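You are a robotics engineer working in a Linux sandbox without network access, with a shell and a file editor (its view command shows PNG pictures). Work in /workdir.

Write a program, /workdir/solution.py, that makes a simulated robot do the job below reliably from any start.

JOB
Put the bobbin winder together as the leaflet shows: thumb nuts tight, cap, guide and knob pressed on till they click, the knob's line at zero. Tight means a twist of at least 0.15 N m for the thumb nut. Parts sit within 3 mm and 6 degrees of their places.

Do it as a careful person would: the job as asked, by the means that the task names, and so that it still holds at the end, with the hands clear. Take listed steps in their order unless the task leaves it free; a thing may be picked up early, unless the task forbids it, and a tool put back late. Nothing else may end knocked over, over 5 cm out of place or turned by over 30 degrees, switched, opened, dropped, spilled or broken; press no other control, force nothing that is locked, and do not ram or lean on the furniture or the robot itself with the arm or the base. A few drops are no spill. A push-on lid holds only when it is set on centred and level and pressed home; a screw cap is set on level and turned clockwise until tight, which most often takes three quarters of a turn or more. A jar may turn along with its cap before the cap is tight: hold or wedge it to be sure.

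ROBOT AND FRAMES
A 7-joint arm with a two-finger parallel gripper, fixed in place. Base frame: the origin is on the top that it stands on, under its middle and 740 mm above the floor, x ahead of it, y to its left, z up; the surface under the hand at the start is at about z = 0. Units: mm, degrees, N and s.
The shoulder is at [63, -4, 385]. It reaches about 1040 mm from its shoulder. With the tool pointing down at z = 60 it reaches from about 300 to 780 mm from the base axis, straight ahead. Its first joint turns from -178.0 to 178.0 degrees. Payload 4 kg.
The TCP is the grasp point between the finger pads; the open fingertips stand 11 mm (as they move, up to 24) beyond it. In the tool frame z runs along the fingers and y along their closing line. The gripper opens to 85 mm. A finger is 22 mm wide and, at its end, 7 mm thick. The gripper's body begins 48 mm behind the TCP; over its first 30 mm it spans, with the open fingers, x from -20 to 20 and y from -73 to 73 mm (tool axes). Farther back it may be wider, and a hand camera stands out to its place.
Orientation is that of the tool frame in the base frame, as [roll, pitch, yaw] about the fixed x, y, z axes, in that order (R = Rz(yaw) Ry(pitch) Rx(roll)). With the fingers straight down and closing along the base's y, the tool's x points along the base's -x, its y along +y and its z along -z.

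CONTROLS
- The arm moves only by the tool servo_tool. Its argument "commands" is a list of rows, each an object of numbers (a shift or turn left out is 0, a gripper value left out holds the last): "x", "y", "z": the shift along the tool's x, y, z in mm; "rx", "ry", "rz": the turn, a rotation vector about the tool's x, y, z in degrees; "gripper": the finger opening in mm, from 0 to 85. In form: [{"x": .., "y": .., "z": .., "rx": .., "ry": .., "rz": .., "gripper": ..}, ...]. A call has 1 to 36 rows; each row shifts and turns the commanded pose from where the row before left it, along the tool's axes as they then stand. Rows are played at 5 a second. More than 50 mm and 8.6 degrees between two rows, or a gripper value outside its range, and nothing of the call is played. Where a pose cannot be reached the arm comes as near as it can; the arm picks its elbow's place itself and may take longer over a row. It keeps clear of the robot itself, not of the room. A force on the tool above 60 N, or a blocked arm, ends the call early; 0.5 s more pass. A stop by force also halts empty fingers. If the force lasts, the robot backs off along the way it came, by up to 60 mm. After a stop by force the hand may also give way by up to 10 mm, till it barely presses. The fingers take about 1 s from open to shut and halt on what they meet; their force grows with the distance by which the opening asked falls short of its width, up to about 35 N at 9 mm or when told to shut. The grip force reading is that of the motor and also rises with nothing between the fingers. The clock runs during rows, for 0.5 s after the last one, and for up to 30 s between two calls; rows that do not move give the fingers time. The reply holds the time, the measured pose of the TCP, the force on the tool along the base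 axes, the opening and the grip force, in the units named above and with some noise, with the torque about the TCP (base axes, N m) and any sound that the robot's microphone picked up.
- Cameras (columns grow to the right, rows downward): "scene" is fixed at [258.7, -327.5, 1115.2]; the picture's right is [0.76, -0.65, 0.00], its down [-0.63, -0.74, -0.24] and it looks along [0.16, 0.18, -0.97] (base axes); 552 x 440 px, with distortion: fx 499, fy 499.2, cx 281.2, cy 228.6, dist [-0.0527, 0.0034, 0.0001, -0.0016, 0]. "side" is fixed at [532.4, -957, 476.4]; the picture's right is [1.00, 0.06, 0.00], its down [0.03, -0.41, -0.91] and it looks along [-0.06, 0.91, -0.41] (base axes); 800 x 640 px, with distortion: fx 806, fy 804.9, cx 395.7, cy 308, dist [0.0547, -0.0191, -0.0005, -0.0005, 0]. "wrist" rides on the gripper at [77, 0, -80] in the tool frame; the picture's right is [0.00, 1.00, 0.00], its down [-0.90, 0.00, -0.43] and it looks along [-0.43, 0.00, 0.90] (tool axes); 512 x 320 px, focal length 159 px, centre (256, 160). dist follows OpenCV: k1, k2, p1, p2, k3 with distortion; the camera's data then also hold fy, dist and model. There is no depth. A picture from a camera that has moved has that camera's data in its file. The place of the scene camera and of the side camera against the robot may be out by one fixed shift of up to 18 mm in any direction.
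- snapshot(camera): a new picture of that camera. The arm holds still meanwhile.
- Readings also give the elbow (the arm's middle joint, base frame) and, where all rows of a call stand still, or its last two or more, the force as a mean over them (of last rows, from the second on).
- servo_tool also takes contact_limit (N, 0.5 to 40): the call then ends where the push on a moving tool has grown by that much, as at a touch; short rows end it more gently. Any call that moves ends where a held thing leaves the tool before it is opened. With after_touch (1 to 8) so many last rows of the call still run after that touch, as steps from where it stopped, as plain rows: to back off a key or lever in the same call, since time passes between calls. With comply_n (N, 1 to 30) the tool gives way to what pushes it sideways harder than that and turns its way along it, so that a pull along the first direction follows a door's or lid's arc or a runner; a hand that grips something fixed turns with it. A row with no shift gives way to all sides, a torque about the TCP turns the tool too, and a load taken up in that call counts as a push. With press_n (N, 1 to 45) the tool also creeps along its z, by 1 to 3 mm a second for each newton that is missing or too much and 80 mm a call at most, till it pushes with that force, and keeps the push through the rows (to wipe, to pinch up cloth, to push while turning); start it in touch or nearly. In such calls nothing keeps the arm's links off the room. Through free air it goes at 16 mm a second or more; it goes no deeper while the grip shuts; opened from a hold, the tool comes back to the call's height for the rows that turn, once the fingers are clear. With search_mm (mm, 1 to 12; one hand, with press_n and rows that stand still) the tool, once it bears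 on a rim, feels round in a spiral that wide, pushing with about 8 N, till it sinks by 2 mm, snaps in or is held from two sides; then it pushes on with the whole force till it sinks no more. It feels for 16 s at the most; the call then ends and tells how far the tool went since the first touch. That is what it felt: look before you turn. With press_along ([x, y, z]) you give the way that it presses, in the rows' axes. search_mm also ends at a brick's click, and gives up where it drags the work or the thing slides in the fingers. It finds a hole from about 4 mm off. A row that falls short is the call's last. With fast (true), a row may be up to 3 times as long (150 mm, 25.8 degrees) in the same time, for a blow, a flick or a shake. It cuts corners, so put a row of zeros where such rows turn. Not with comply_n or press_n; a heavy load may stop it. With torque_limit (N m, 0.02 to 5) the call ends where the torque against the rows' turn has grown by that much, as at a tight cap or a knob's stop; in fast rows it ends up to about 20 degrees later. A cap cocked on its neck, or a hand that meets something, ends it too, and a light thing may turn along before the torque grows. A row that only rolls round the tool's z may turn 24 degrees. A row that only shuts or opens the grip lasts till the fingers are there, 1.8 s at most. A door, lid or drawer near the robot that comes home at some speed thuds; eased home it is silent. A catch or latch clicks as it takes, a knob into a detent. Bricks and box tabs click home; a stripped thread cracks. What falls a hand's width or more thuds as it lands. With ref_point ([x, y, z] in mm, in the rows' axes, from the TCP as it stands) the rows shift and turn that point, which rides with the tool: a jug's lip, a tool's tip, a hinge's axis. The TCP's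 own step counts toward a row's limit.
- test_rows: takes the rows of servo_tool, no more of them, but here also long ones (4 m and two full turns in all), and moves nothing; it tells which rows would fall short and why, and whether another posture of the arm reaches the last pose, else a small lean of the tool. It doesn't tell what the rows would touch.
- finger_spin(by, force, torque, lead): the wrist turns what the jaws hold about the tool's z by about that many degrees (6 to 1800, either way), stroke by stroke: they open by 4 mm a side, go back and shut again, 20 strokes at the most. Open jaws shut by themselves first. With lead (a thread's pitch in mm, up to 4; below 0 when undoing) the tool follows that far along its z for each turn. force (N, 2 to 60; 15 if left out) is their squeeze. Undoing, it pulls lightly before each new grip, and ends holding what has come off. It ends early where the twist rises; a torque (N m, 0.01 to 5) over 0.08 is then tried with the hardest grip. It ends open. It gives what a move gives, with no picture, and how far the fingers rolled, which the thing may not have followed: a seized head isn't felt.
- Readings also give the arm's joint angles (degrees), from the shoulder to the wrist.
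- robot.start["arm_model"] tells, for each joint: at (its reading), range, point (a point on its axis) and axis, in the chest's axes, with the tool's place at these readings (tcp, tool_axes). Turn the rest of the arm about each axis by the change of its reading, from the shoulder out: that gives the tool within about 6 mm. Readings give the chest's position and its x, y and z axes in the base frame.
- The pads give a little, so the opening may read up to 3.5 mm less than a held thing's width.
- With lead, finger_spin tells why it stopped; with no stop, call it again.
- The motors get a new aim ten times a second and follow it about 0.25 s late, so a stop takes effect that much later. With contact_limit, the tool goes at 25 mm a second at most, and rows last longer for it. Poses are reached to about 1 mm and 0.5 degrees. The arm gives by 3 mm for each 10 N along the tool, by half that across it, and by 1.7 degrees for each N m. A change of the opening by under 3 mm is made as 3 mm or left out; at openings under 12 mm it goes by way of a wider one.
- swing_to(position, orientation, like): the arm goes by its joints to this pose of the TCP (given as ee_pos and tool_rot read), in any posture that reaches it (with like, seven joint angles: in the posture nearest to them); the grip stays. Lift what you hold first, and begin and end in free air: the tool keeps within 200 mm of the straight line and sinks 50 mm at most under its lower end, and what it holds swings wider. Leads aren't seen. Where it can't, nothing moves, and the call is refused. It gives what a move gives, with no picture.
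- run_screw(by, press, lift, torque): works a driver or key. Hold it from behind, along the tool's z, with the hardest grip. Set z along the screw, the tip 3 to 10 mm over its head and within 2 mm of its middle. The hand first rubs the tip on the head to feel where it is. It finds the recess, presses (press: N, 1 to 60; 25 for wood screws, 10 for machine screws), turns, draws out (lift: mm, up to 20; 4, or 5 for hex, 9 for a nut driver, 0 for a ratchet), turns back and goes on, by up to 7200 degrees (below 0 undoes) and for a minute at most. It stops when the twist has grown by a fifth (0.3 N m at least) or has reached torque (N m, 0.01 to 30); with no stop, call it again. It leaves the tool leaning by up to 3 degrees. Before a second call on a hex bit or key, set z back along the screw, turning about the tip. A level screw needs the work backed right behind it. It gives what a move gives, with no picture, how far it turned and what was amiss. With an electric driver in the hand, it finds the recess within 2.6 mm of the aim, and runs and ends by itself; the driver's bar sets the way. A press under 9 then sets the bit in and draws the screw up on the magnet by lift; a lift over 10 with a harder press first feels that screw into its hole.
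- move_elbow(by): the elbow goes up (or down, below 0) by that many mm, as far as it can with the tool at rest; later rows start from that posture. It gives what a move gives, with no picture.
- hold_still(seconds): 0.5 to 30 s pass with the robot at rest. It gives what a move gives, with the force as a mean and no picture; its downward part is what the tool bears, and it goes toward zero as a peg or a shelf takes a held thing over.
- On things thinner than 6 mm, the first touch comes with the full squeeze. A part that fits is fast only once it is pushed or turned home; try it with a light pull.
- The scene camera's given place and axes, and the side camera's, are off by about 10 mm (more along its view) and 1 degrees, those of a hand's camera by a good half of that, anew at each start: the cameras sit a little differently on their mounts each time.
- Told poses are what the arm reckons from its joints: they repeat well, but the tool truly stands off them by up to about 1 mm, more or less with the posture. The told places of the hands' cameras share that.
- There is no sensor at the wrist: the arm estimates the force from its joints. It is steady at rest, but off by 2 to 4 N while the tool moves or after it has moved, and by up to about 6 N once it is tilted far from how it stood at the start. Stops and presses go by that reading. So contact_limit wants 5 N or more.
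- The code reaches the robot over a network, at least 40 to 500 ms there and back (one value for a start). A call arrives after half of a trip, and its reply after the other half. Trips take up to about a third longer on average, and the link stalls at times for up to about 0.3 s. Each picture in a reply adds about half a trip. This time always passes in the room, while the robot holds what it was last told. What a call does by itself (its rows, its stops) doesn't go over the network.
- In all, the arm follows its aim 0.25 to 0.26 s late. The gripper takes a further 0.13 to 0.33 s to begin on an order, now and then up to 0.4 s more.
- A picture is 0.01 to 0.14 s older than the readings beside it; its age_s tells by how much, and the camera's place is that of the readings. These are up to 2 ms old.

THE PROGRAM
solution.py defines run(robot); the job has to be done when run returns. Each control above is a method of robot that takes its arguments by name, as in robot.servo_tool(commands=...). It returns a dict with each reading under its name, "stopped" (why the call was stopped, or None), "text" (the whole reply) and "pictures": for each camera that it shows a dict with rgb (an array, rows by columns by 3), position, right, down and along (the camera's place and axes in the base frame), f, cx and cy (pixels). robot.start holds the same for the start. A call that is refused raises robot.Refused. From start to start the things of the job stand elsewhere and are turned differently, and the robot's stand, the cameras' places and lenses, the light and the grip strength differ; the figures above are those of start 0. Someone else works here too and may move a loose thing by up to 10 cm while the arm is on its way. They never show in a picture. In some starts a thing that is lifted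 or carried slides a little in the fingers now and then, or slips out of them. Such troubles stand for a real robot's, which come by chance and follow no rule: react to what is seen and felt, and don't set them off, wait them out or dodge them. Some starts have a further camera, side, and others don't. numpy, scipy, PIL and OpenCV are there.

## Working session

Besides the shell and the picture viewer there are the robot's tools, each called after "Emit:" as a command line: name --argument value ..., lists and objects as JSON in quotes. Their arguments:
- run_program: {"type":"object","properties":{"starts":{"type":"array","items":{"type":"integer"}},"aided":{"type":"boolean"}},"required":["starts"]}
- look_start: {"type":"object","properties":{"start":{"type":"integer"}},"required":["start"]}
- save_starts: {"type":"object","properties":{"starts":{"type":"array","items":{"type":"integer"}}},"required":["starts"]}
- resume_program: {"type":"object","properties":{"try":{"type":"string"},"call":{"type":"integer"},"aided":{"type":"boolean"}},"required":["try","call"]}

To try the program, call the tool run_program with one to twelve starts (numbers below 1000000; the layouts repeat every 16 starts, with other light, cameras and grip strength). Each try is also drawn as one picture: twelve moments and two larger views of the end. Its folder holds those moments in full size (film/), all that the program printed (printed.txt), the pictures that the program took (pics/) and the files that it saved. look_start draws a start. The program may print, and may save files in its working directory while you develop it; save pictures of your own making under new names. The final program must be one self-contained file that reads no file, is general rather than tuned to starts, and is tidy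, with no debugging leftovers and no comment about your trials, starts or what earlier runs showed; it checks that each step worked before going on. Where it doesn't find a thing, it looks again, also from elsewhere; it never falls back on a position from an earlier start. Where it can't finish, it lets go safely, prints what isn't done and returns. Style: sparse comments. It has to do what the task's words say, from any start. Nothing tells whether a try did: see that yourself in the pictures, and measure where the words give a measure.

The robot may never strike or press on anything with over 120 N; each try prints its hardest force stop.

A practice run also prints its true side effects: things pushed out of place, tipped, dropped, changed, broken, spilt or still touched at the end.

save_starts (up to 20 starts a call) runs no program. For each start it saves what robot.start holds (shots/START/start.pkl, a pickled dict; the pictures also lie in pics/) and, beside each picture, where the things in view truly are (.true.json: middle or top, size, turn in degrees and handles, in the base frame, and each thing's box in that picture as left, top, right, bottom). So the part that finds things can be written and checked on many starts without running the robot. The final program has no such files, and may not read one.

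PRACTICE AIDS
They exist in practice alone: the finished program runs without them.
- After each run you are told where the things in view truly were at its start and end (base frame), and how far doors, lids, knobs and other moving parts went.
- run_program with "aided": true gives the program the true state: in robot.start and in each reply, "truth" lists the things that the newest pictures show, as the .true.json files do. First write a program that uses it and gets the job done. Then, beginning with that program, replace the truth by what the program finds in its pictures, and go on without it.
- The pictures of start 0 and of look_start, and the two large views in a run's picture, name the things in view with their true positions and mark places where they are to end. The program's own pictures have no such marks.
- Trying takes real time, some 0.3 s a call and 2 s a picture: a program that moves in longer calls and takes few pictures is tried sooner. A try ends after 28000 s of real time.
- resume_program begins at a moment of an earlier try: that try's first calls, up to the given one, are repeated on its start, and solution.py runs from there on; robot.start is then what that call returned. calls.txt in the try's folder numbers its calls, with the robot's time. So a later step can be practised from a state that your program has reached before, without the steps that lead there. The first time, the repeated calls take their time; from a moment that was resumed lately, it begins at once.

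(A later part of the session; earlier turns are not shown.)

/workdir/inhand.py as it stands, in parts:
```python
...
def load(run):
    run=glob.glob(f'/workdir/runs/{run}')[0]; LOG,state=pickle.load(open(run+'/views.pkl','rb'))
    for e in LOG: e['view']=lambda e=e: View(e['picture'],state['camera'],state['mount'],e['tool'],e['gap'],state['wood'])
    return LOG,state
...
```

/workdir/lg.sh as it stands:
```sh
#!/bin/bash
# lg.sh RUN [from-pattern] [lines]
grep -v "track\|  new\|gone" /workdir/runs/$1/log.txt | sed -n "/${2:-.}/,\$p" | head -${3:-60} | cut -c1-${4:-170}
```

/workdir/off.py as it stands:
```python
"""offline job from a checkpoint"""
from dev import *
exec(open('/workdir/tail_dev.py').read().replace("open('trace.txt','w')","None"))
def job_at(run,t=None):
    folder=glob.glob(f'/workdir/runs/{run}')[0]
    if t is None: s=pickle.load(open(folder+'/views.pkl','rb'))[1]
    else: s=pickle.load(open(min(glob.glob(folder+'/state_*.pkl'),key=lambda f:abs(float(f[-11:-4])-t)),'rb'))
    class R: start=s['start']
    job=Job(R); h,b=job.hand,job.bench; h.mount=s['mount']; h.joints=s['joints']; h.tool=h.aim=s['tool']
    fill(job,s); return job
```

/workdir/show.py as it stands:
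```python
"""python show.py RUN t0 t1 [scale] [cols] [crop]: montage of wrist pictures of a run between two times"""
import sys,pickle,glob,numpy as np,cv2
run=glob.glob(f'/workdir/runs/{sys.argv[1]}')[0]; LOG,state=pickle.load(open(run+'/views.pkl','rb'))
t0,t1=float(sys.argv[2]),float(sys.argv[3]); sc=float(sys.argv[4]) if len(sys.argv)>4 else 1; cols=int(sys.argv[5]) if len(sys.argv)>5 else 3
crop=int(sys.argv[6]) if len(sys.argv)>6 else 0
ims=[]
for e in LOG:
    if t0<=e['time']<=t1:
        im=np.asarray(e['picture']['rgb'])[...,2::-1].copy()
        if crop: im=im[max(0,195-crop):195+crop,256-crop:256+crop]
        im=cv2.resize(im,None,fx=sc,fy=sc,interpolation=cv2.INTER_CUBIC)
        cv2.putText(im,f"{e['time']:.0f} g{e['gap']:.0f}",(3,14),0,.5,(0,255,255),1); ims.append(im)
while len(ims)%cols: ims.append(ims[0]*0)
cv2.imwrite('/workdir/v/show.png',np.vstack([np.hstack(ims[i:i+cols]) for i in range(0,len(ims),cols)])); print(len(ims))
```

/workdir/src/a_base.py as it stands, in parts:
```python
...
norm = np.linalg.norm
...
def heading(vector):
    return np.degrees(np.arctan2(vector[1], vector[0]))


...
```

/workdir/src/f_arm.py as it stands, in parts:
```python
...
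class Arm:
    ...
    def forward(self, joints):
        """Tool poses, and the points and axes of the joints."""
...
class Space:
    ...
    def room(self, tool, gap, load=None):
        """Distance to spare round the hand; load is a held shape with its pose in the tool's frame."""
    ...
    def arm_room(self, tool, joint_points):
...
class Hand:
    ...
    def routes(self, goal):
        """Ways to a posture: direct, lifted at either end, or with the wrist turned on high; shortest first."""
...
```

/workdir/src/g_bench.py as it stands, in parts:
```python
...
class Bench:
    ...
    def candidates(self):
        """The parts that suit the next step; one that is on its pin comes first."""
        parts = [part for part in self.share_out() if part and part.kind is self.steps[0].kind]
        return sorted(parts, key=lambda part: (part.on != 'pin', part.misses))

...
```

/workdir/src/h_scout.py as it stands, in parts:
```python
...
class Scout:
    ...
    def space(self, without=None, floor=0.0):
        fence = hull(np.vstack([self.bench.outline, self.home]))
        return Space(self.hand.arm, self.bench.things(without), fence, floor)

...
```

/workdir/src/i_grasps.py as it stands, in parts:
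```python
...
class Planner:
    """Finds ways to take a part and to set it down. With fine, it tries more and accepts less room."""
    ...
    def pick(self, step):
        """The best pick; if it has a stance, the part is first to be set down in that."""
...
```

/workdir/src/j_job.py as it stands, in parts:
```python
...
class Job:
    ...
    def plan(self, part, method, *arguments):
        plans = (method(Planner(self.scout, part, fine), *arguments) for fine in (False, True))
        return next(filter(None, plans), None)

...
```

```bash
cd /workdir && cat > t28.py <<'EOF'
from off import *
import sys
def why(space,route,gap,load,widest):
    joints = np.vstack([np.linspace(a, b, int((abs(b - a) * [4, 4, 3, 3, 2, 2, 1]).sum() / 8) + 2) for a, b in zip(route, route[1:])])
    tools, points, _ = space.arm.forward(joints)
    gone = np.r_[0, np.cumsum(norm(np.diff(tools[:, :3, 3], axis=0), axis=1))]
    ends = [min(0, space.room(tools[i], gap, load)) for i in (0, -1)]
    berth = np.minimum(np.minimum(ends[0] + 0.3 * gone, ends[1] + 0.3 * (gone[-1] - gone)) - 3, widest)
    r=np.array([[space.room(t,gap,load),space.arm_room(t,p)] for t,p in zip(tools,points)])
    m=r-berth[:,None]; i=np.unravel_index(m.argmin(),m.shape)
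    return round(m.min(),1),i[0],len(m),'hand arm'.split()[i[1]],tools[i[0],:3,3].round(),points[i[0],[3,5]].round().tolist()
for run in ('016_start5','016_start10','016_start11'):
    job=job_at(run); JOB[:]=[job]; h=job.hand; b=job.bench
    st=pickle.load(open(f'runs/{run}/views.pkl','rb'))[1]
    last=pickle.load(open(sorted(glob.glob(f'runs/{run}/state_*'))[-1],'rb'))
    print(run,'outline',b.outline.round().tolist()[::3],'leaflet',b.leaflet[:2,3].round(),heading(b.leaflet[:,0]).round())
    h.joints=last['joints']; h.tool=last['tool']; job=job_at(run,1e5); h=job.hand; b=job.bench; h.gap=43
    print(' joints',h.joints,h.tool[:3,3])
    part=b.candidates()[0]; step=b.steps[0]; pick=job.plan(part,Planner.pick,step); print(' pick',pick.joints.round(),pick.there[0][0][:3,3].round())
    sp=job.scout.space()
    if run.endswith('5'):
        h.joints=pick.joints; pl=job.plan(part,Planner.fitting,step,pick.hold,pick.width); goal=pl.joints; load=(part.kind.shape,pick.hold); h.gap=28
        sp=job.scout.space(part); print(' place',goal.round())
    else: goal=pick.joints; load=None
    res=[why(sp,r,h.gap,load,5) for r in h.routes(goal)]
    for r in sorted(res,key=lambda r:-r[0])[:3]: print('  ',r)
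EOF
OMP_NUM_THREADS=1 timeout 500 python t28.py
```

```text
016_start5 outline [[1159.0, -139.0], [1098.0, -70.0], [342.0, 688.0], [314.0, 705.0], [-178.0, 212.0], [-257.0, 129.0], [-9.0, -152.0], [360.0, -530.0], [565.0, -726.0], [585.0, -710.0], [1135.0, -163.0]] leaflet [586. 131.] -44.0
 joints [-58.3  62.1 -30.   89.4  -8.2  63.8 134.4] [ 442.  -121.7  131. ]
 pick [  59.   42.  -30.  133. -115.  -22.   22.] [108. 302. 101.]
 place [-12.  47.   0.  94.  -0.  39.  60.]
   (np.float64(13.3), np.int64(8), 148, 'hand', array([141., 357., 184.]), [[162.0, 157.0, 762.0], [100.0, 288.0, 483.0]])
   (np.float64(13.3), np.int64(8), 155, 'hand', array([141., 357., 184.]), [[162.0, 157.0, 762.0], [100.0, 288.0, 483.0]])
   (np.float64(13.3), np.int64(8), 163, 'hand', array([141., 357., 184.]), [[162.0, 157.0, 762.0], [100.0, 288.0, 483.0]])
016_start10 outline [[729.0, 108.0], [721.0, 474.0], [430.0, 482.0], [-68.0, 458.0], [-115.0, 439.0], [-121.0, -376.0], [-119.0, -682.0], [-112.0, -713.0], [171.0, -716.0], [718.0, -715.0], [726.0, -704.0]] leaflet [ 498. -224.] -89.0
 joints [   2.4   62.    31.2   86.6   -3.2   75.  -142.3] [ 369.4 -186.8  129.2]
 pick [ 89.  61.   0. 118. -85. -50.   1.] [304. 391.  74.]
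   (np.float64(-0.5), np.int64(221), 232, 'hand', array([307., 398., 149.]), [[73.0, 324.0, 654.0], [68.0, 381.0, 345.0]])
   (np.float64(-0.5), np.int64(228), 239, 'hand', array([307., 398., 149.]), [[73.0, 324.0, 654.0], [68.0, 381.0, 345.0]])
   (np.float64(-0.5), np.int64(256), 267, 'hand', array([307., 398., 149.]), [[73.0, 324.0, 654.0], [68.0, 381.0, 345.0]])
016_start11 outline [[1086.0, -67.0], [1030.0, -4.0], [278.0, 751.0], [254.0, 772.0], [166.0, 701.0], [-325.0, 206.0], [-342.0, 185.0], [-267.0, 102.0], [480.0, -669.0], [677.0, -477.0], [1084.0, -70.0]] leaflet [482. 245.] -44.0
 joints [  30.3   76.7   30.7   42.7   -6.3  103.4 -144.7] [548.2  90.7 131.1]
 pick [  67.   43.  -30.  131. -100.  -13.  -36.] [ 29. 354. 101.]
   (np.float64(-2.7), np.int64(3), 198, 'arm', array([545.,  90., 158.]), [[411.0, 202.0, 499.0], [697.0, 248.0, 376.0]])
   (np.float64(-2.7), np.int64(3), 258, 'arm', array([545.,  90., 158.]), [[411.0, 202.0, 499.0], [697.0, 248.0, 376.0]])
   (np.float64(-2.7), np.int64(3), 291, 'arm', array([545.,  90., 158.]), [[411.0, 202.0, 499.0], [697.0, 248.0, 376.0]])
```

```bash
cd /workdir && python - <<'EOF'
import cv2,numpy as np,glob
ims=[]
for s in (5,10,11):
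    f=sorted(glob.glob(f'runs/016_start{s}/film/*'));print(f[-4:])
EOF
```

```text
['runs/016_start5/film/08_717s.png', 'runs/016_start5/film/09_843s.png', 'runs/016_start5/film/10_1064s.png', 'runs/016_start5/film/11_1236s.png']
['runs/016_start10/film/08_583s.png', 'runs/016_start10/film/09_979s.png', 'runs/016_start10/film/10_1189s.png', 'runs/016_start10/film/11_1438s.png']
['runs/016_start11/film/08_764s.png', 'runs/016_start11/film/09_942s.png', 'runs/016_start11/film/10_1135s.png', 'runs/016_start11/film/11_1302s.png']
```

```bash
cd /workdir && python - <<'EOF'
import cv2,numpy as np,glob
ims=[cv2.imread(sorted(glob.glob(f'runs/016_start{s}/film/*'))[-1]) for s in (5,10,11)]
print([i.shape for i in ims])
cv2.imwrite('v/a.png',np.hstack([cv2.resize(i,None,fx=520/i.shape[0],fy=520/i.shape[0],interpolation=cv2.INTER_AREA) for i in ims]))
EOF
tail -8 runs/016_start5/trace.txt | cut -c1-200
```

```text
[(400, 640, 3), (400, 640, 3), (400, 640, 3)]
1189.7 servo_tool 2 {'contact_limit': 15} [109.0, 302.2, 30.4] F [-1.1, -0.2, 1.3] M [0.11, 0.0, 0.15] gap 29.3 44.1 None []
1191.7 servo_tool 6 {} [108.8, 301.8, 106.4] F [-1.7, 0.0, 1.0] M [-0.03, 0.01, -0.03] gap 29.3 43.6 None []
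1192.8 hold_still 0 {'seconds': 0.5} [108.8, 301.8, 106.3] F [-1.7, 0.3, 1.2] M [-0.06, -0.02, -0.06] gap 29.3 43.8 None []
1227.4 servo_tool 17 {'contact_limit': 6} [108.8, 302.3, 25.3] F [-0.7, -0.6, 1.9] M [-0.08, 0.0, 0.26] gap 29.3 43.9 stopped in row 17: the force on the tool changed by as much as was asked; the comm
1228.5 servo_tool 1 {} [108.8, 302.2, 25.2] F [-0.7, -0.6, 1.9] M [-0.08, 0.02, 0.25] gap 44.0 0.1 None []
1230.2 servo_tool 5 {} [108.8, 302.4, 100.8] F [-2.7, 0.4, 0.3] M [-0.19, -0.2, -0.04] gap 44.0 0.1 None []
1231.0 servo_tool 1 {} [108.8, 302.5, 100.3] F [-2.7, 0.7, 0.8] M [-0.23, -0.18, -0.02] gap 44.0 0.1 None []
1235.9 servo_tool 6 {'contact_limit': 10} [108.8, 301.8, 160.7] F [-3.3, 0.0, -0.5] M [-0.05, -0.36, -0.13] gap 44.0 0.1 None []
```

View /workdir/v/a.png

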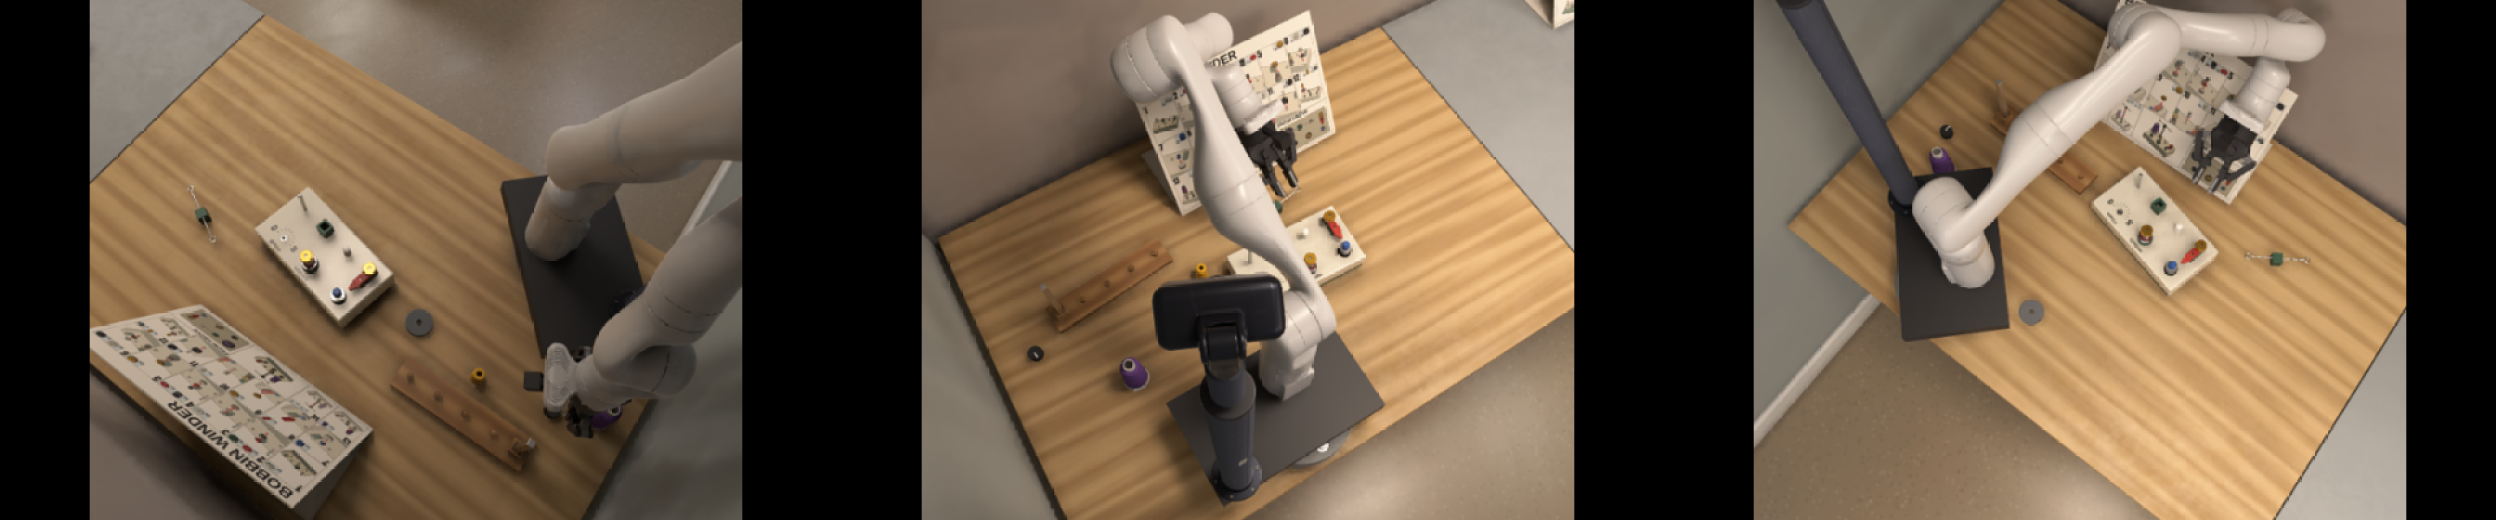

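```bash
cd /workdir && echo == 6; ./lg.sh 016_start6 '^pad' 42 140; echo == 12; ./lg.sh 016_start12 '^nut' 14 200
```

```text
== 6
pad t 1366.5 nothing [371.  67.   4.] lean 0.0 tilt -20.0 cost 0.4 
   review {'pad': 0.79} [371.3  67.6   3.8]
   near 0.62 [0.  0.  0.1] -0.4 T[ 0.3 -0.2 -1.4] tilt 0/0
   measure 0.35 [-0.1  0.  -0.   0.3] | 0.43 [0.  0.  0.1 1.2]  T[0.1 0.3 0.7] tilt 0/0
   measure 0.37 [-0.3 -0.2 -0.2  0.1] | 0.39 [-0.2 -0.2 -0.4  0.1]  T[ 0.5 -0.  -0.1] tilt 1/0
   measure 0.32 [-0.3 -0.2 -0.2  0. ] | 0.39 [ 0.1 -0.2  0.3  1.9]  T[0.  0.  0.3] tilt 1/0
   enter 0.0 BLOCKED -2.6 off [ 0.3 -0.3] F [-0.6, -3.5, -0.3]
   TROUBLE 1404.5 the part slipped out of the fingers
pad t 1412.3 nothing [ 724. -402.   27.] lean 90.0 tilt 20.0 cost 1.9 stage
   review {'bobbin': 0.1, 'guide': 0.03, 'pad': 0.17} [ 724.1 -406.1   26.6]
   on pin 0.13 [ 0.2  0.  -0.9] | 0.37 [-0.4 -0.9 48.5] 11.0 False 
   seek pad {'upright': (0.0, False), 'lying': (np.float64(0.35), array([ 684., -102.,   81.]))}
   seek pad {'upright': (np.float64(0.04), array([394., 197.,  17.])), 'lying': (np.float64(0.12), array([389., 203.,  39.]))}
   TROUBLE 1660.3 it was not found
   on pin 0.12 [-0.  -0.2  0.2] | 0.4 [-0.9 -0.7 48. ] 12.0 False 
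   seek pad {'upright': (0.0, False), 'lying': (np.float64(0.33), array([ 685., -101.,   81.]))}
   seek pad {'upright': (np.float64(0.05), array([390., 202.,  17.])), 'lying': (np.float64(0.08), array([363., 229.,  39.]))}
   TROUBLE 1861.2 it was not found
   on pin 0.13 [-0.1 -0.   0. ] | 0.39 [ 0.4 -0.6 47.2] 11.0 False 
   seek pad {'upright': (0.0, False), 'lying': (np.float64(0.33), array([668., -82.,  81.]))}
   seek pad {'upright': (np.float64(0.03), array([276., 288.,  17.])), 'lying': (np.float64(0.09), array([229., 348.,  39.]))}
   TROUBLE 2099.9 it was not found
   on pin 0.16 [ 0.1 -0.2 -0.4] | 0.45 [ 0.3 -0.8 49.4] 15.0 False 
   seek pad {'upright': (0.0, False), 'lying': (np.float64(0.33), array([663., -84.,  81.]))}
   seek pad {'upright': (np.float64(0.03), array([276., 289.,  17.])), 'lying': (np.float64(0.12), array([227., 351.,  39.]))}
   TROUBLE 2332.2 it was not found
   seek pad {'upright': (0.0, False), 'lying': (np.float64(0.92), array([ 754., -155.,   27.]))}
pad t 2352.4 nothing [ 754. -155.   27.] lean 90.0 tilt 10.0 cost 0.7 stage
   review {'pad': 0.03} [ 753.8 -150.2   26.7]
   on pin 0.1 [ 0.2 -0.3 -1.1] | 0.35 [-0.6 -0.9 48.7] 13.0 False 
   seek pad {'upright': (np.float64(0.16), array([ 676., -163.,   58.])), 'lying': (np.float64(0.35), array([661., -76.,  81.]))}
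   seek pad {'upright': (np.float64(0.03), array([274., 293.,  17.])), 'lying': (np.float64(0.1), array([371., 221.,  39.]))}
   TROUBLE 2583.8 it was not found
   on pin 0.15 [ 0.1  0.  -0.3] | 0.45 [-0.1 -0.7 49.4] 15.0 False 
   seek pad {'upright': (0.0, False), 'lying': (np.float64(0.34), array([663., -86.,  81.]))}
   seek pad {'upright': (np.float64(0.03), array([274., 294.,  17.])), 'lying': (np.float64(0.1), array([376., 222.,  39.]))}
   TROUBLE 2812.6 it was not found
   on pin 0.12 [-0.2 -0.1  0.6] | 0.38 [-0.7 -0.8 47.6] 11.0 False 
   seek pad {'upright': (0.0, False), 'lying': (np.float64(0.3), array([665., -84.,  81.]))}
   seek pad {'upright': (np.float64(0.03), array([273., 287.,  17.])), 'lying': (np.float64(0.05), array([302., 288.,  39.]))}
   TROUBLE 3016.2 it was not found
   on pin 0.14 [ 0.1 -0.1 -1.1] | 0.36 [-0.1 -0.5 47.8] 10.0 False 
== 12
nut t 406.7 nothing [131. 297.   9.] lean 0.0 tilt 0.0 cost 0.6 
   review {'nut': 0.92, 'holder': 0.37} [130.8 296.7   9. ]
   near 0.81 [-0.1 -0.   0.2] 0.6 T[-0.5  0.5  0.5] tilt 0/0
   measure 0.84 [-0.   0.1 -0.  -0. ] | 0.84 [ 0.  0. -0. -0.]  T[0.  0.8 0.9] tilt 0/1
   TROUBLE 447.7 the part slipped out of the fingers
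Traceback (most recent call last):
  File "solution.py", line 2131, in run
    try: job.assemble()
         ~~~~~~~~~~~~^^
  File "solution.py", line 2060, in assemble
    self.do(self.bench.steps[0])
    ~~~~~~~^^^^^^^^^^^^^^^^^^^^^
  File "solution.py", line 2044, in do
    trouble = self.recover(trouble)
```

```bash
cd /workdir && grep -v "  new\|gone" runs/016_start7/log.txt | sed -n '1,75p' | cut -c1-150
```

```text
base t 150.7 nothing [558. 326.   5.] lean 0.0 tilt 0.0 cost 0.0 
   review {'base': 0.84, 'bar': 0.21} [558.4 326.2   5.2]
   near 0.83 [ 0.  -0.  -0.4] -0.1 T[-0.4  0.2 -0.2] tilt 0/0
   measure 0.82 [ 0.4 -0.1  0.3  0. ] | 0.9 [0.  0.1 0.5 1.9]  T[ 0.7 -0.  -0.1] tilt 1/1
   measure 0.82 [0.3 0.2 0.3 0.1] | 0.92 [-0.   0.2  0.8  0.8]  T[0.2 0.2 0.2] tilt 0/0
   track 20 0 0.78 [-0.1  0.3  0. ] -0.04
   measure 0.8 [0.3 0.3 0.3 0.1] | 0.89 [-0.   0.2  0.8  0.6]  T[-0.2 -0.5  0.3] tilt 0/0
   track 20 0 0.8 [ 0.2 -0.2  0.1] 0.04
   enter 0.0  -6.5 off [ 0.1 -0.2] F [0.0, 0.8, 2.1]
   measure 0.76 [0.2 0.4 0.2 0.2] | 0.85 [-0.   0.2  0.7  1.6]  T[-0.2  0.2  0.3] tilt 0/0
   down 54.0 want 53.9 [-0.1 -0.6 -0. ] 0.76
   track 20 0 0.8 [-0.2  0.   0.1] -0.02
   on pin 0.81 [ 0.2 -0.2 -0.2] | 0.83 [ 0.3 -0.1 -0.1] 1.0 True T[ 0.4 -0.1 -0.1] tilt 0/0
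   inspect 0.81 [ 0.2 -0.2 -0.2] 0
washer t 192.6 rack [644. 115.  25.] lean 0.0 tilt 0.0 cost 0.0 
   track 6 0 0.72 [ 0.6 -0.3 -0.2] 0.0
   review {'washer': 0.72} [643.5 113.7  25.3]
   near 0.73 [ 0.3  0.1 -0. ] 23.9 T[-0.1 -0.3 -0.7] tilt 0/0
   measure 0.96 [-0.2  0.  -0.2  0. ] | 0.96 [ 0.   0.  -0.6  0.4]  T[-0.1  0.2 -0.2] tilt 2/0
   measure 0.89 [-0.3  0.  -0.2  0.1] | 0.92 [ 0.   0.1 -0.6  1.3]  T[-0.  -0.2 -1.1] tilt 1/0
   track 20 0 0.82 [ 0.3 -0.1  0.1] 0.01
   measure 0.83 [-0.2  0.1 -0.2  0. ] | 0.86 [-0.   0.1 -0.4  1. ]  T[-0.2  0.2 -0.4] tilt 1/0
   track 20 0 0.81 [-0.  -0.   0.4] -0.0
   enter 0.0  -5.8 off [-0.   0.3] F [-0.5, 2.0, 1.6]
   measure 0.83 [-0.1  0.1 -0.1 -0. ] | 0.85 [ 0.   0.1 -0.2 -0.5]  T[ 0.   0.5 -0.3] tilt 1/0
   down 69.0 want 69.6 [0.1 0.2 5. ] 0.83
   track 20 0 0.83 [-0.1 -0.1  0.1] 0.01
   on pin 0.87 [ 0.1  0.4 -1.1] | 0.52 [-0.1  0.7  4.7] 2.0 True T[ 0.1  0.3 -1.7] tilt 0/0
   inspect 0.87 [ 0.1  0.4 -1.1] 0
disc t 234.7 rack [704. 118.  25.] lean 0.0 tilt 0.0 cost 0.0 
   track 6 0 0.66 [ 0.   0.2 -0.3] -0.03
   review {'disc': 0.03} [703.2 117.2  25.3]
disc t 242.9 rack [824. 124.  25.] lean 0.0 tilt 20.0 cost 0.3 
   track 6 0 0.63 [-0.4  0.2 -0.9] 0.51
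   review {'disc': 0.75} [824.2 123.6  25.5]
   near 0.79 [ 0.1 -0.3  0.4] 24.4 T[-1.  -0.8 -0.5] tilt 0/0
   measure 0.85 [0.3 0.2 0.3 0. ] | 0.84 [-0.5  0.1  1.3 -0. ]  T[-0.8  0.2  0.6] tilt 1/1
   TROUBLE 272.7 the part slipped out of the fingers
   on pin 0.23 [-0.1 -1.   0.7] | 0.21 [ 0.2 -0.4  3. ] 2.0 False 
   seek disc {'upright': (np.float64(0.29), array([480., 343.,  56.]))}
   seek disc {'upright': (np.float64(0.08), array([765., 120.,  14.]))}
   seek disc {'upright': (np.float64(0.78), array([547., 315.,   2.]))}
disc t 481.8 nothing [547. 315.   2.] lean 0.0 tilt 0.0 cost 0.0 
   review {'disc': 0.03, 'spring': 0.0, 'collar': 0.09, 'bobbin': 0.01, 'knob': 0.17, 'pad': 0.1} [545.6 314.4   1.4]
   on pin 0.17 [ 0.3 -0.5 -0.1] | 0.19 [-0.  -0.6  0.4] 4.0 False 
   seek disc {'upright': (np.float64(0.77), array([458., 227.,  56.]))}
   seek disc {'upright': (np.float64(0.27), array([457., 216.,  55.]))}
   seek disc {'upright': (np.float64(0.85), array([546., 314.,   1.]))}
disc t 690.7 nothing [457. 216.  55.] lean 0.0 tilt -20.0 cost 1.3 
   review {'disc': 0.0} [457.1 221.6  55.4]
disc t 699.5 nothing [546. 314.   1.] lean 0.0 tilt 0.0 cost 0.0 
   review {'disc': 0.03, 'collar': 0.07, 'bobbin': 0.04, 'knob': 0.03} [545.7 314.4   1.4]
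   TROUBLE 703.8 there is no way to take it
   on pin 0.17 [ 0.2 -0.6  1.7] | 0.18 [ 0.3 -0.3  3. ] 1.0 False 
   seek disc {'upright': (np.float64(0.38), array([478., 347.,  55.]))}
   seek disc {'upright': (np.float64(0.17), array([699., 114.,  14.]))}
   seek disc {'upright': (np.float64(0.64), array([546., 316.,   1.]))}
disc t 883.4 nothing [546. 316.   1.] lean 0.0 tilt 0.0 cost 0.0 
   review {'disc': 0.04, 'spring': 0.0, 'collar': 0.1, 'bobbin': 0.01, 'knob': 0.04, 'guide': 0.0, 'pad': 0.11} [545.8 314.4   1.3]
   on pin 0.21 [ 0.4 -0.8  0.6] | 0.2 [ 0.5 -0.8  0.7] 4.0 False 
   seek disc {'upright': (np.float64(0.38), array([477., 347.,  55.]))}
   seek disc {'upright': (np.float64(0.16), array([699., 115.,  14.]))}
   seek disc {'upright': (np.float64(0.66), array([546., 316.,   1.]))}
disc t 1079.6 nothing [546. 316.   1.] lean 0.0 tilt 0.0 cost 0.0 
   review {'disc': 0.04, 'collar': 0.1, 'bobbin': 0.01, 'knob': 0.03, 'spring': 0.0, 'guide': 0.05, 'pad': 0.05} [545.9 314.2   1.2]
   on pin 0.17 [ 0.  -0.2  2.7] | 0.18 [-0.1 -0.1  3.8] 1.0 False 
   seek disc {'upright': (np.float64(0.36), array([482., 345.,  55.]))}
   seek disc {'upright': (np.float64(0.12), array([646., 120.,  14.]))}
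   seek disc {'upright': (np.float64(0.61), array([546., 317.,   1.]))}
disc t 1267.8 nothing [546. 317.   1.] lean 0.0 tilt 0.0 cost 0.0 
   review {'disc': 0.04, 'bobbin': 0.02, 'guide': 0.01, 'knob': 0.15, 'pad': 0.1} [546.  314.5   1.3]
   TROUBLE 1274.3 there is no way to take it
   on pin 0.19 [ 0.4 -0.8  0.2] | 0.21 [ 0.2 -0.8  1.3] 3.0 False 
   seek disc {'upright': (np.float64(0.58), array([476., 343.,  56.]))}
   seek disc {'upright': (np.float64(0.53), array([547., 314.,   1.]))}
```

```bash
cd /workdir && python show.py 016_start7 225 280 1.5 2 && cp v/show.png v/a.png && python show.py 016_start7 481 492 1.5 2 && python - <<'EOF'
import cv2,numpy as np
a=cv2.imread('v/a.png');b=cv2.imread('v/show.png'); cv2.imwrite('v/a.png',np.vstack([a,b]))
EOF
grep -v "  new\|gone" runs/016_start7/log.txt | sed -n '76,200p' | grep -v "seek\|on pin" | cut -c1-120 | tail -42
```

```text
8
2
   review {'disc': 0.03, 'spring': 0.0, 'collar': 0.08, 'bobbin': 0.02, 'knob': 0.04, 'pad': 0.02} [545.8 314.5   1.4]
   TROUBLE 2817.0 there is no way to take it
disc t 2819.4 nothing [546. 315.   1.] lean 0.0 tilt 0.0 cost 0.0 
   review {'disc': 0.03, 'bobbin': 0.01, 'guide': 0.02, 'pad': 0.08} [545.9 314.5   1.3]
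disc t 3178.6 nothing [546. 314.   1.] lean 0.0 tilt 0.0 cost 0.0 
   review {'collar': 0.05, 'bobbin': 0.01, 'knob': 0.03, 'disc': 0.02, 'spring': 0.0, 'guide': 0.01, 'pad': 0.05} [545.7
disc t 3397.2 nothing [546. 316.   1.] lean 0.0 tilt 0.0 cost 0.0 
   review {'disc': 0.04, 'spring': 0.02, 'collar': 0.11, 'bobbin': 0.01, 'guide': 0.03, 'knob': 0.04} [545.8 314.4   1.3
   refused it found no way there; nothing moved [ 80.3   1.9  -4.2 128.3   0.3  44.7  -0.1] [ 84.33  16.81   0.   128.3 
   refused it found no way there; nothing moved [  38.1   -0.7   29.4  138.1   34.4   39.3 -134.9] [ 84.33  16.81   0.  
   refused it found no way there; nothing moved [ 48.5  10.4   1.8 129.7  13.3  49.4 -62. ] [ 84.33  16.81   0.   128.3 
   refused it found no way there; nothing moved [ 85.1   8.2   1.1 121.6  -0.3  60.2   1. ] [ 84.33  16.81   0.   128.3 
   TROUBLE 3612.8 there is no way to take it
disc t 3616.1 nothing [546. 315.   1.] lean 0.0 tilt 0.0 cost 0.0 
   review {'disc': 0.04, 'bobbin': 0.01, 'guide': 0.04, 'pad': 0.11} [545.8 314.3   1.3]
disc t 3644.7 nothing [546. 314.   1.] lean 0.0 tilt 0.0 cost 0.0 
   review {'disc': 0.03, 'collar': 0.07, 'bobbin': 0.01, 'knob': 0.03} [545.8 314.1   1.3]
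disc t 3816.7 nothing [547. 314.   1.] lean 0.0 tilt 0.0 cost 0.0 
   review {'disc': 0.03, 'spring': 0.01, 'collar': 0.07, 'bobbin': 0.01, 'knob': 0.03, 'guide': 0.0, 'pad': 0.09} [545.8
   TROUBLE 3821.9 there is no way to take it
disc t 3836.8 nothing [481. 345.  55.] lean 0.0 tilt 0.0 cost 0.6 
   review {'disc': 0.0} [481.4 344.9  55.5]
disc t 3846.3 nothing [547. 314.   1.] lean 0.0 tilt 0.0 cost 0.0 
   review {'disc': 0.03, 'bobbin': 0.01, 'guide': 0.0} [545.7 314.5   1.4]
disc t 4046.9 nothing [547. 316.   1.] lean 0.0 tilt 0.0 cost 0.0 
   review {'disc': 0.03, 'collar': 0.03, 'bobbin': 0.01, 'knob': 0.02, 'pad': 0.09, 'spring': 0.04, 'guide': 0.01} [545.
   TROUBLE 4053.6 there is no way to take it
disc t 4250.0 nothing [547. 316.   1.] lean 0.0 tilt 0.0 cost 0.0 
   review {'disc': 0.05, 'spring': 0.03, 'collar': 0.1, 'bobbin': 0.01, 'guide': 0.05, 'knob': 0.06, 'pad': 0.07} [545.6
disc t 4427.7 nothing [482. 344.  55.] lean 0.0 tilt 0.0 cost 1.1 
   review {'disc': 0.52} [481.3 342.7  55.5]
   near 0.39 [-0.5 -0.1  0. ] 54.0 
   measure 0.39 [-0.5  0.1 -0.4 -0. ] | 0.64 [-0.   0.1 -2.2 -8.4] SLID 
   TROUBLE 4464.2 the part slipped out of the fingers
disc t 4683.8 nothing [546. 314.   1.] lean 0.0 tilt 0.0 cost 0.0 
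   review {'disc': 0.09, 'spring': 0.02, 'collar': 0.14, 'bobbin': 0.15, 'knob': 0.06} [545.8 313.7   1.5]
   refused it found no way there; nothing moved [ 46.9  26.6  -0.5  99.6 -27.7  59.5 113.5] [ 80.9   19.7    0.   129.19
   refused it found no way there; nothing moved [ 46.8  31.9  -2.3  88.4 -26.8  57.2 112.2] [ 80.9   19.7    0.   129.19
   refused it found no way there; nothing moved [ 45.9  38.1  -3.8  84.8 -25.4  61.3 109.5] [ 80.9   19.7    0.   129.19
   refused it found no way there; nothing moved [ 44.6  20.3  -1.6 100.8 -27.4  64.5 112.2] [ 80.9   19.7    0.   129.19
disc t 4911.3 nothing [484. 347.  55.] lean 0.0 tilt 0.0 cost 1.7 
   review {'disc': 0.32} [488.4 346.5  55.4]
```

View /workdir/v/a.png

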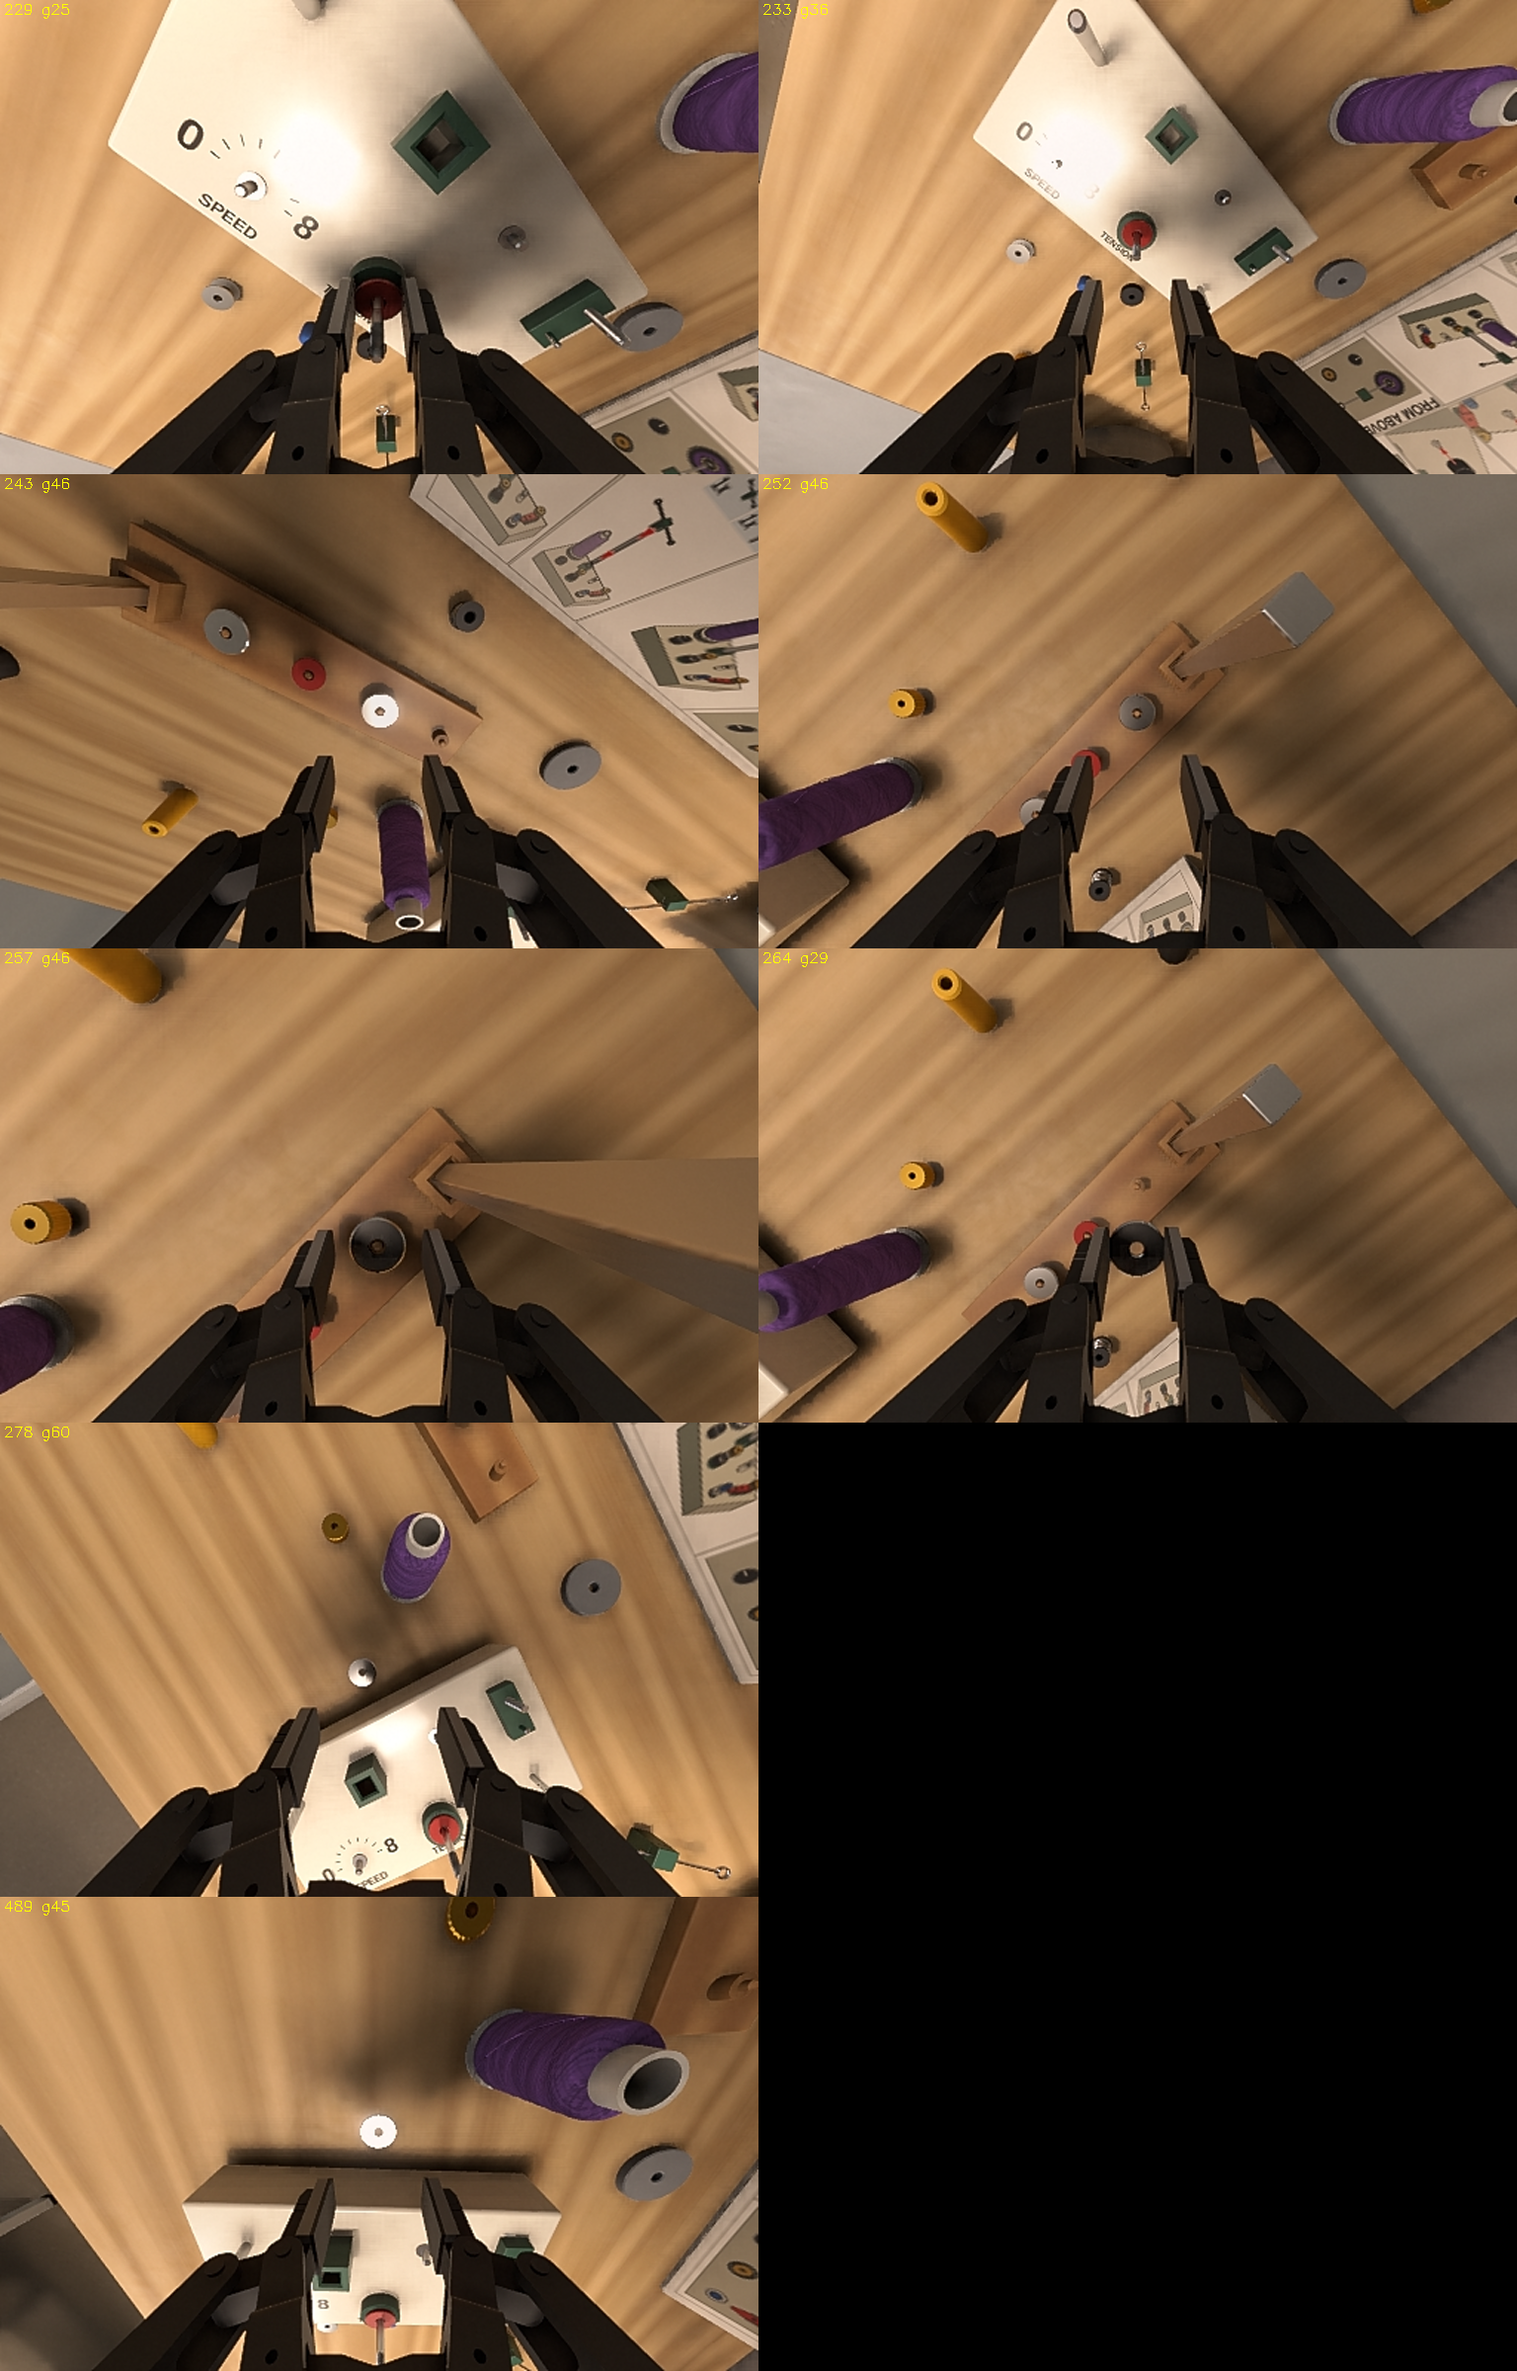

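```bash
cd /workdir && for s in 0 1 2 4 6 13 14; do echo "== $s"; t=$(grep -m1 '^pad t' runs/016_start$s/log.txt | awk '{print $3}'); awk -v t=$t '$1>t+10 && $1<t+52' runs/016_start$s/trace.txt | grep -v "hold_still\|swing_to" | sed 's/M \[[^]]*\]//; s/servo_tool//; s/contact_limit/cl/' | cut -c1-150 | awk '/gap 4[0-9]|gap 5[01]|left|press/' ; done
```

```text
== 0
1599.6  1 {} [219.0, -56.6, 25.5] F [0.9, 0.3, 3.8]  gap 45.0 4.0 None []
1600.6  2 {'cl': 15} [218.6, -57.5, 28.9] F [-0.6, 1.1, 0.7]  gap 45.0 3.8 None []
1602.5  6 {} [255.1, -66.5, 95.3] F [-0.1, 0.3, 0.9]  gap 45.0 4.0 None []
1610.7  4 {'cl': 8} [453.6, 53.8, 150.1] F [0.1, -0.1, 2.2]  gap 45.0 3.7 None []
1613.6  4 {'cl': 8} [455.0, 53.3, 143.2] F [-0.4, 0.9, 1.9]  gap 45.0 4.3 None []
1615.7  6 {'cl': 6} [454.6, 54.3, 138.1] F [0.5, 0.8, -0.2]  gap 45.0 3.9 stopped in row 6: the force on the tool changed by as much as was asked; the
1619.6  5 {'press_n': 8, 'press_along': [0.4984877397538302, -0.007565005253011514, 0.8668637401637236], 'search_mm': 4} [455.4, 54.0, 131.3] F [-1.2,
1620.6  2 {'cl': 8} [455.4, 54.3, 130.3] F [-1.4, 0.0, 9.0]  gap 45.0 4.2 None []
1622.2  1 {} [455.4, 54.3, 130.1] F [0.1, 0.4, 2.1]  gap 49.3 0.0 None []
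1625.7  13 {'cl': 10} [455.4, 54.4, 85.0] F [0.0, 0.4, 2.8]  gap 49.6 0.0 stopped in row 13: the force on the tool changed by as much as was asked; th
== 1
1289.0  1 {} [305.3, -209.9, 25.2] F [2.4, -0.3, 5.2]  gap 44.4 4.0 None []
1290.0  2 {'cl': 15} [305.0, -209.6, 28.6] F [1.5, 1.7, 0.0]  gap 44.4 3.2 None []
1291.8  6 {} [323.3, -227.7, 99.2] F [1.7, 1.3, -0.1]  gap 44.4 4.6 None []
1298.8  4 {'cl': 8} [567.3, -128.6, 150.5] F [1.6, 1.1, -0.4]  gap 44.4 3.7 None []
1301.6  4 {'cl': 8} [566.4, -128.6, 143.5] F [2.9, 1.3, 0.5]  gap 44.4 4.0 None []
1303.5  6 {'cl': 6} [567.5, -128.9, 137.9] F [0.7, 2.5, 1.4]  gap 44.4 4.2 stopped in row 6: the force on the tool changed by as much as was asked; th
1306.4  5 {'press_n': 8, 'press_along': [0.3469356515732558, 0.0016369241616403102, 0.9378875061257238], 'search_mm': 4} [567.6, -128.8, 126.6] F [2.9
1307.7  3 {} [567.0, -128.9, 167.2] F [0.9, 1.4, -1.8]  gap 43.2 0.1 None []
== 2
1256.5  2 {'cl': 15} [523.0, -15.2, 29.0] F [1.3, -0.2, 0.4]  gap 45.3 5.7 stopped in row 2: the held thing left the tool; the commanded pose is now t
1258.4  6 {} [535.8, -15.1, 103.2] F [0.9, -0.4, 0.6]  gap 44.4 3.4 None []
1277.4  1 {} [554.9, -15.8, 23.7] F [3.7, -0.6, 1.7]  gap 44.4 3.9 None []
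1278.4  2 {'cl': 15} [554.3, -16.0, 27.8] F [2.7, -0.3, -0.1]  gap 44.4 3.2 None []
1280.2  6 {} [567.5, -15.8, 101.6] F [2.3, -0.3, 0.6]  gap 44.4 3.2 None []
1287.0  4 {'cl': 8} [370.2, -24.2, 149.1] F [1.3, -0.9, 0.3]  gap 44.4 3.4 None []
1289.7  4 {'cl': 8} [369.8, -24.2, 142.8] F [2.0, -0.9, 1.1]  gap 44.4 3.2 None []
== 4
1365.3  1 {} [382.9, 319.9, 23.6] F [-0.2, 0.6, 2.4]  gap 45.2 4.9 None []
1366.4  2 {'cl': 15} [382.7, 320.5, 26.8] F [0.1, -1.3, -0.8]  gap 44.8 2.4 None []
1368.3  6 {} [391.5, 329.5, 102.1] F [1.3, -0.8, -1.6]  gap 44.8 2.6 None []
1375.9  4 {'cl': 8} [391.9, -3.3, 148.3] F [1.0, -0.3, -1.4]  gap 44.8 3.1 None []
1379.0  4 {'cl': 8} [391.0, -4.1, 142.0] F [-0.3, -0.1, 0.3]  gap 44.8 3.2 None []
1380.9  6 {'cl': 6} [391.2, -3.5, 133.9] F [-0.3, 0.0, 0.1]  gap 44.8 3.5 None []
1382.2  3 {'cl': 8} [390.9, -3.5, 125.0] F [-0.3, -0.6, -0.3]  gap 44.8 3.3 None []
1383.4  1 {} [390.9, -3.6, 125.0] F [-0.1, -0.4, -0.1]  gap 49.8 0.0 None []
1386.8  12 {'cl': 10} [391.9, -3.7, 83.2] F [0.6, 0.4, -0.9]  gap 50.2 0.5 stopped in row 12: the force on the tool changed by as much as was asked; t
== 6
1384.9  1 {} [374.7, 67.9, 24.5] F [0.5, -1.9, 2.1]  gap 44.8 4.7 None []
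1386.0  2 {'cl': 15} [373.8, 69.0, 29.0] F [0.3, -2.5, -1.2]  gap 44.8 3.4 None []
1387.9  6 {} [399.0, 74.2, 100.0] F [-0.6, -3.6, -1.7]  gap 44.8 3.5 None []
1397.8  4 {'cl': 8} [643.2, -182.8, 149.0] F [1.2, -3.5, 0.0]  gap 44.8 3.9 None []
1400.8  4 {'cl': 8} [643.5, -183.6, 142.6] F [-1.5, -3.2, 0.6]  gap 44.8 3.4 None []
1402.9  6 {'cl': 6} [643.9, -183.4, 137.4] F [-0.6, -3.5, -0.3]  gap 44.8 3.4 stopped in row 6: the force on the tool changed by as much as was asked;
1404.5  5 {'press_n': 8, 'press_along': [0.34202014332566866, -0.0032801393766214992, 0.9396868958568909], 'search_mm': 4} [643.9, -183.7, 133.6] F [-
1405.8  3 {} [643.9, -184.3, 167.0] F [0.0, -3.8, -0.3]  gap 43.6 0.2 stopped in row 3: the held thing left the tool; the commanded pose is now the me
== 13
1331.9  1 {} [249.5, -246.4, 24.6] F [-0.2, -1.5, 0.6]  gap 44.7 8.7 None []
1333.1  2 {'cl': 15} [249.1, -246.4, 29.5] F [-0.9, -0.4, 0.4]  gap 44.7 3.3 None []
1334.9  6 {} [267.4, -263.9, 99.9] F [-0.5, -0.2, -1.7]  gap 44.7 3.1 None []
1343.2  4 {'cl': 8} [79.4, -420.4, 148.8] F [-1.1, -0.7, 0.0]  gap 44.7 3.1 None []
1345.7  3 {'cl': 8} [79.6, -420.9, 143.1] F [-2.1, 0.7, 0.3]  gap 44.7 2.9 None []
1347.5  6 {'cl': 6} [79.5, -420.7, 135.7] F [-2.2, 1.5, 1.4]  gap 44.5 2.0 None []
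1348.6  5 {'press_n': 8, 'press_along': [0.355106962408137, -0.0016315777701840506, 0.9348242525754482], 'search_mm': 4} [79.3, -420.6, 132.4] F [-2.0
1349.8  3 {} [80.7, -420.8, 166.0] F [-0.9, 0.0, 0.3]  gap 44.7 3.0 None []
== 14
1265.9  1 {} [375.9, 305.4, 23.0] F [1.1, 1.1, 0.9]  gap 44.8 4.2 None []
1267.0  2 {'cl': 15} [375.8, 305.4, 28.2] F [0.8, 1.8, -1.8]  gap 44.5 3.6 None []
1269.0  6 {} [370.1, 317.0, 102.0] F [0.9, -1.0, -2.0]  gap 44.5 3.5 None []
1279.8  4 {'cl': 8} [545.2, -206.4, 147.1] F [1.4, -0.1, 0.7]  gap 44.5 2.9 None []
1282.6  3 {'cl': 8} [545.2, -206.0, 142.0] F [-0.6, -0.7, -1.1]  gap 44.5 3.9 None []
1285.1  7 {'cl': 6} [546.1, -206.6, 134.6] F [0.4, 0.2, 0.2]  gap 44.5 3.0 stopped in row 7: the force on the tool changed by as much as was asked; th
1294.0  5 {'press_n': 8, 'press_along': [-0.16848937956500257, 0.003440747209365852, 0.9856974638460027], 'search_mm': 4} [546.0, -206.6, 83.9] F [2.7
```

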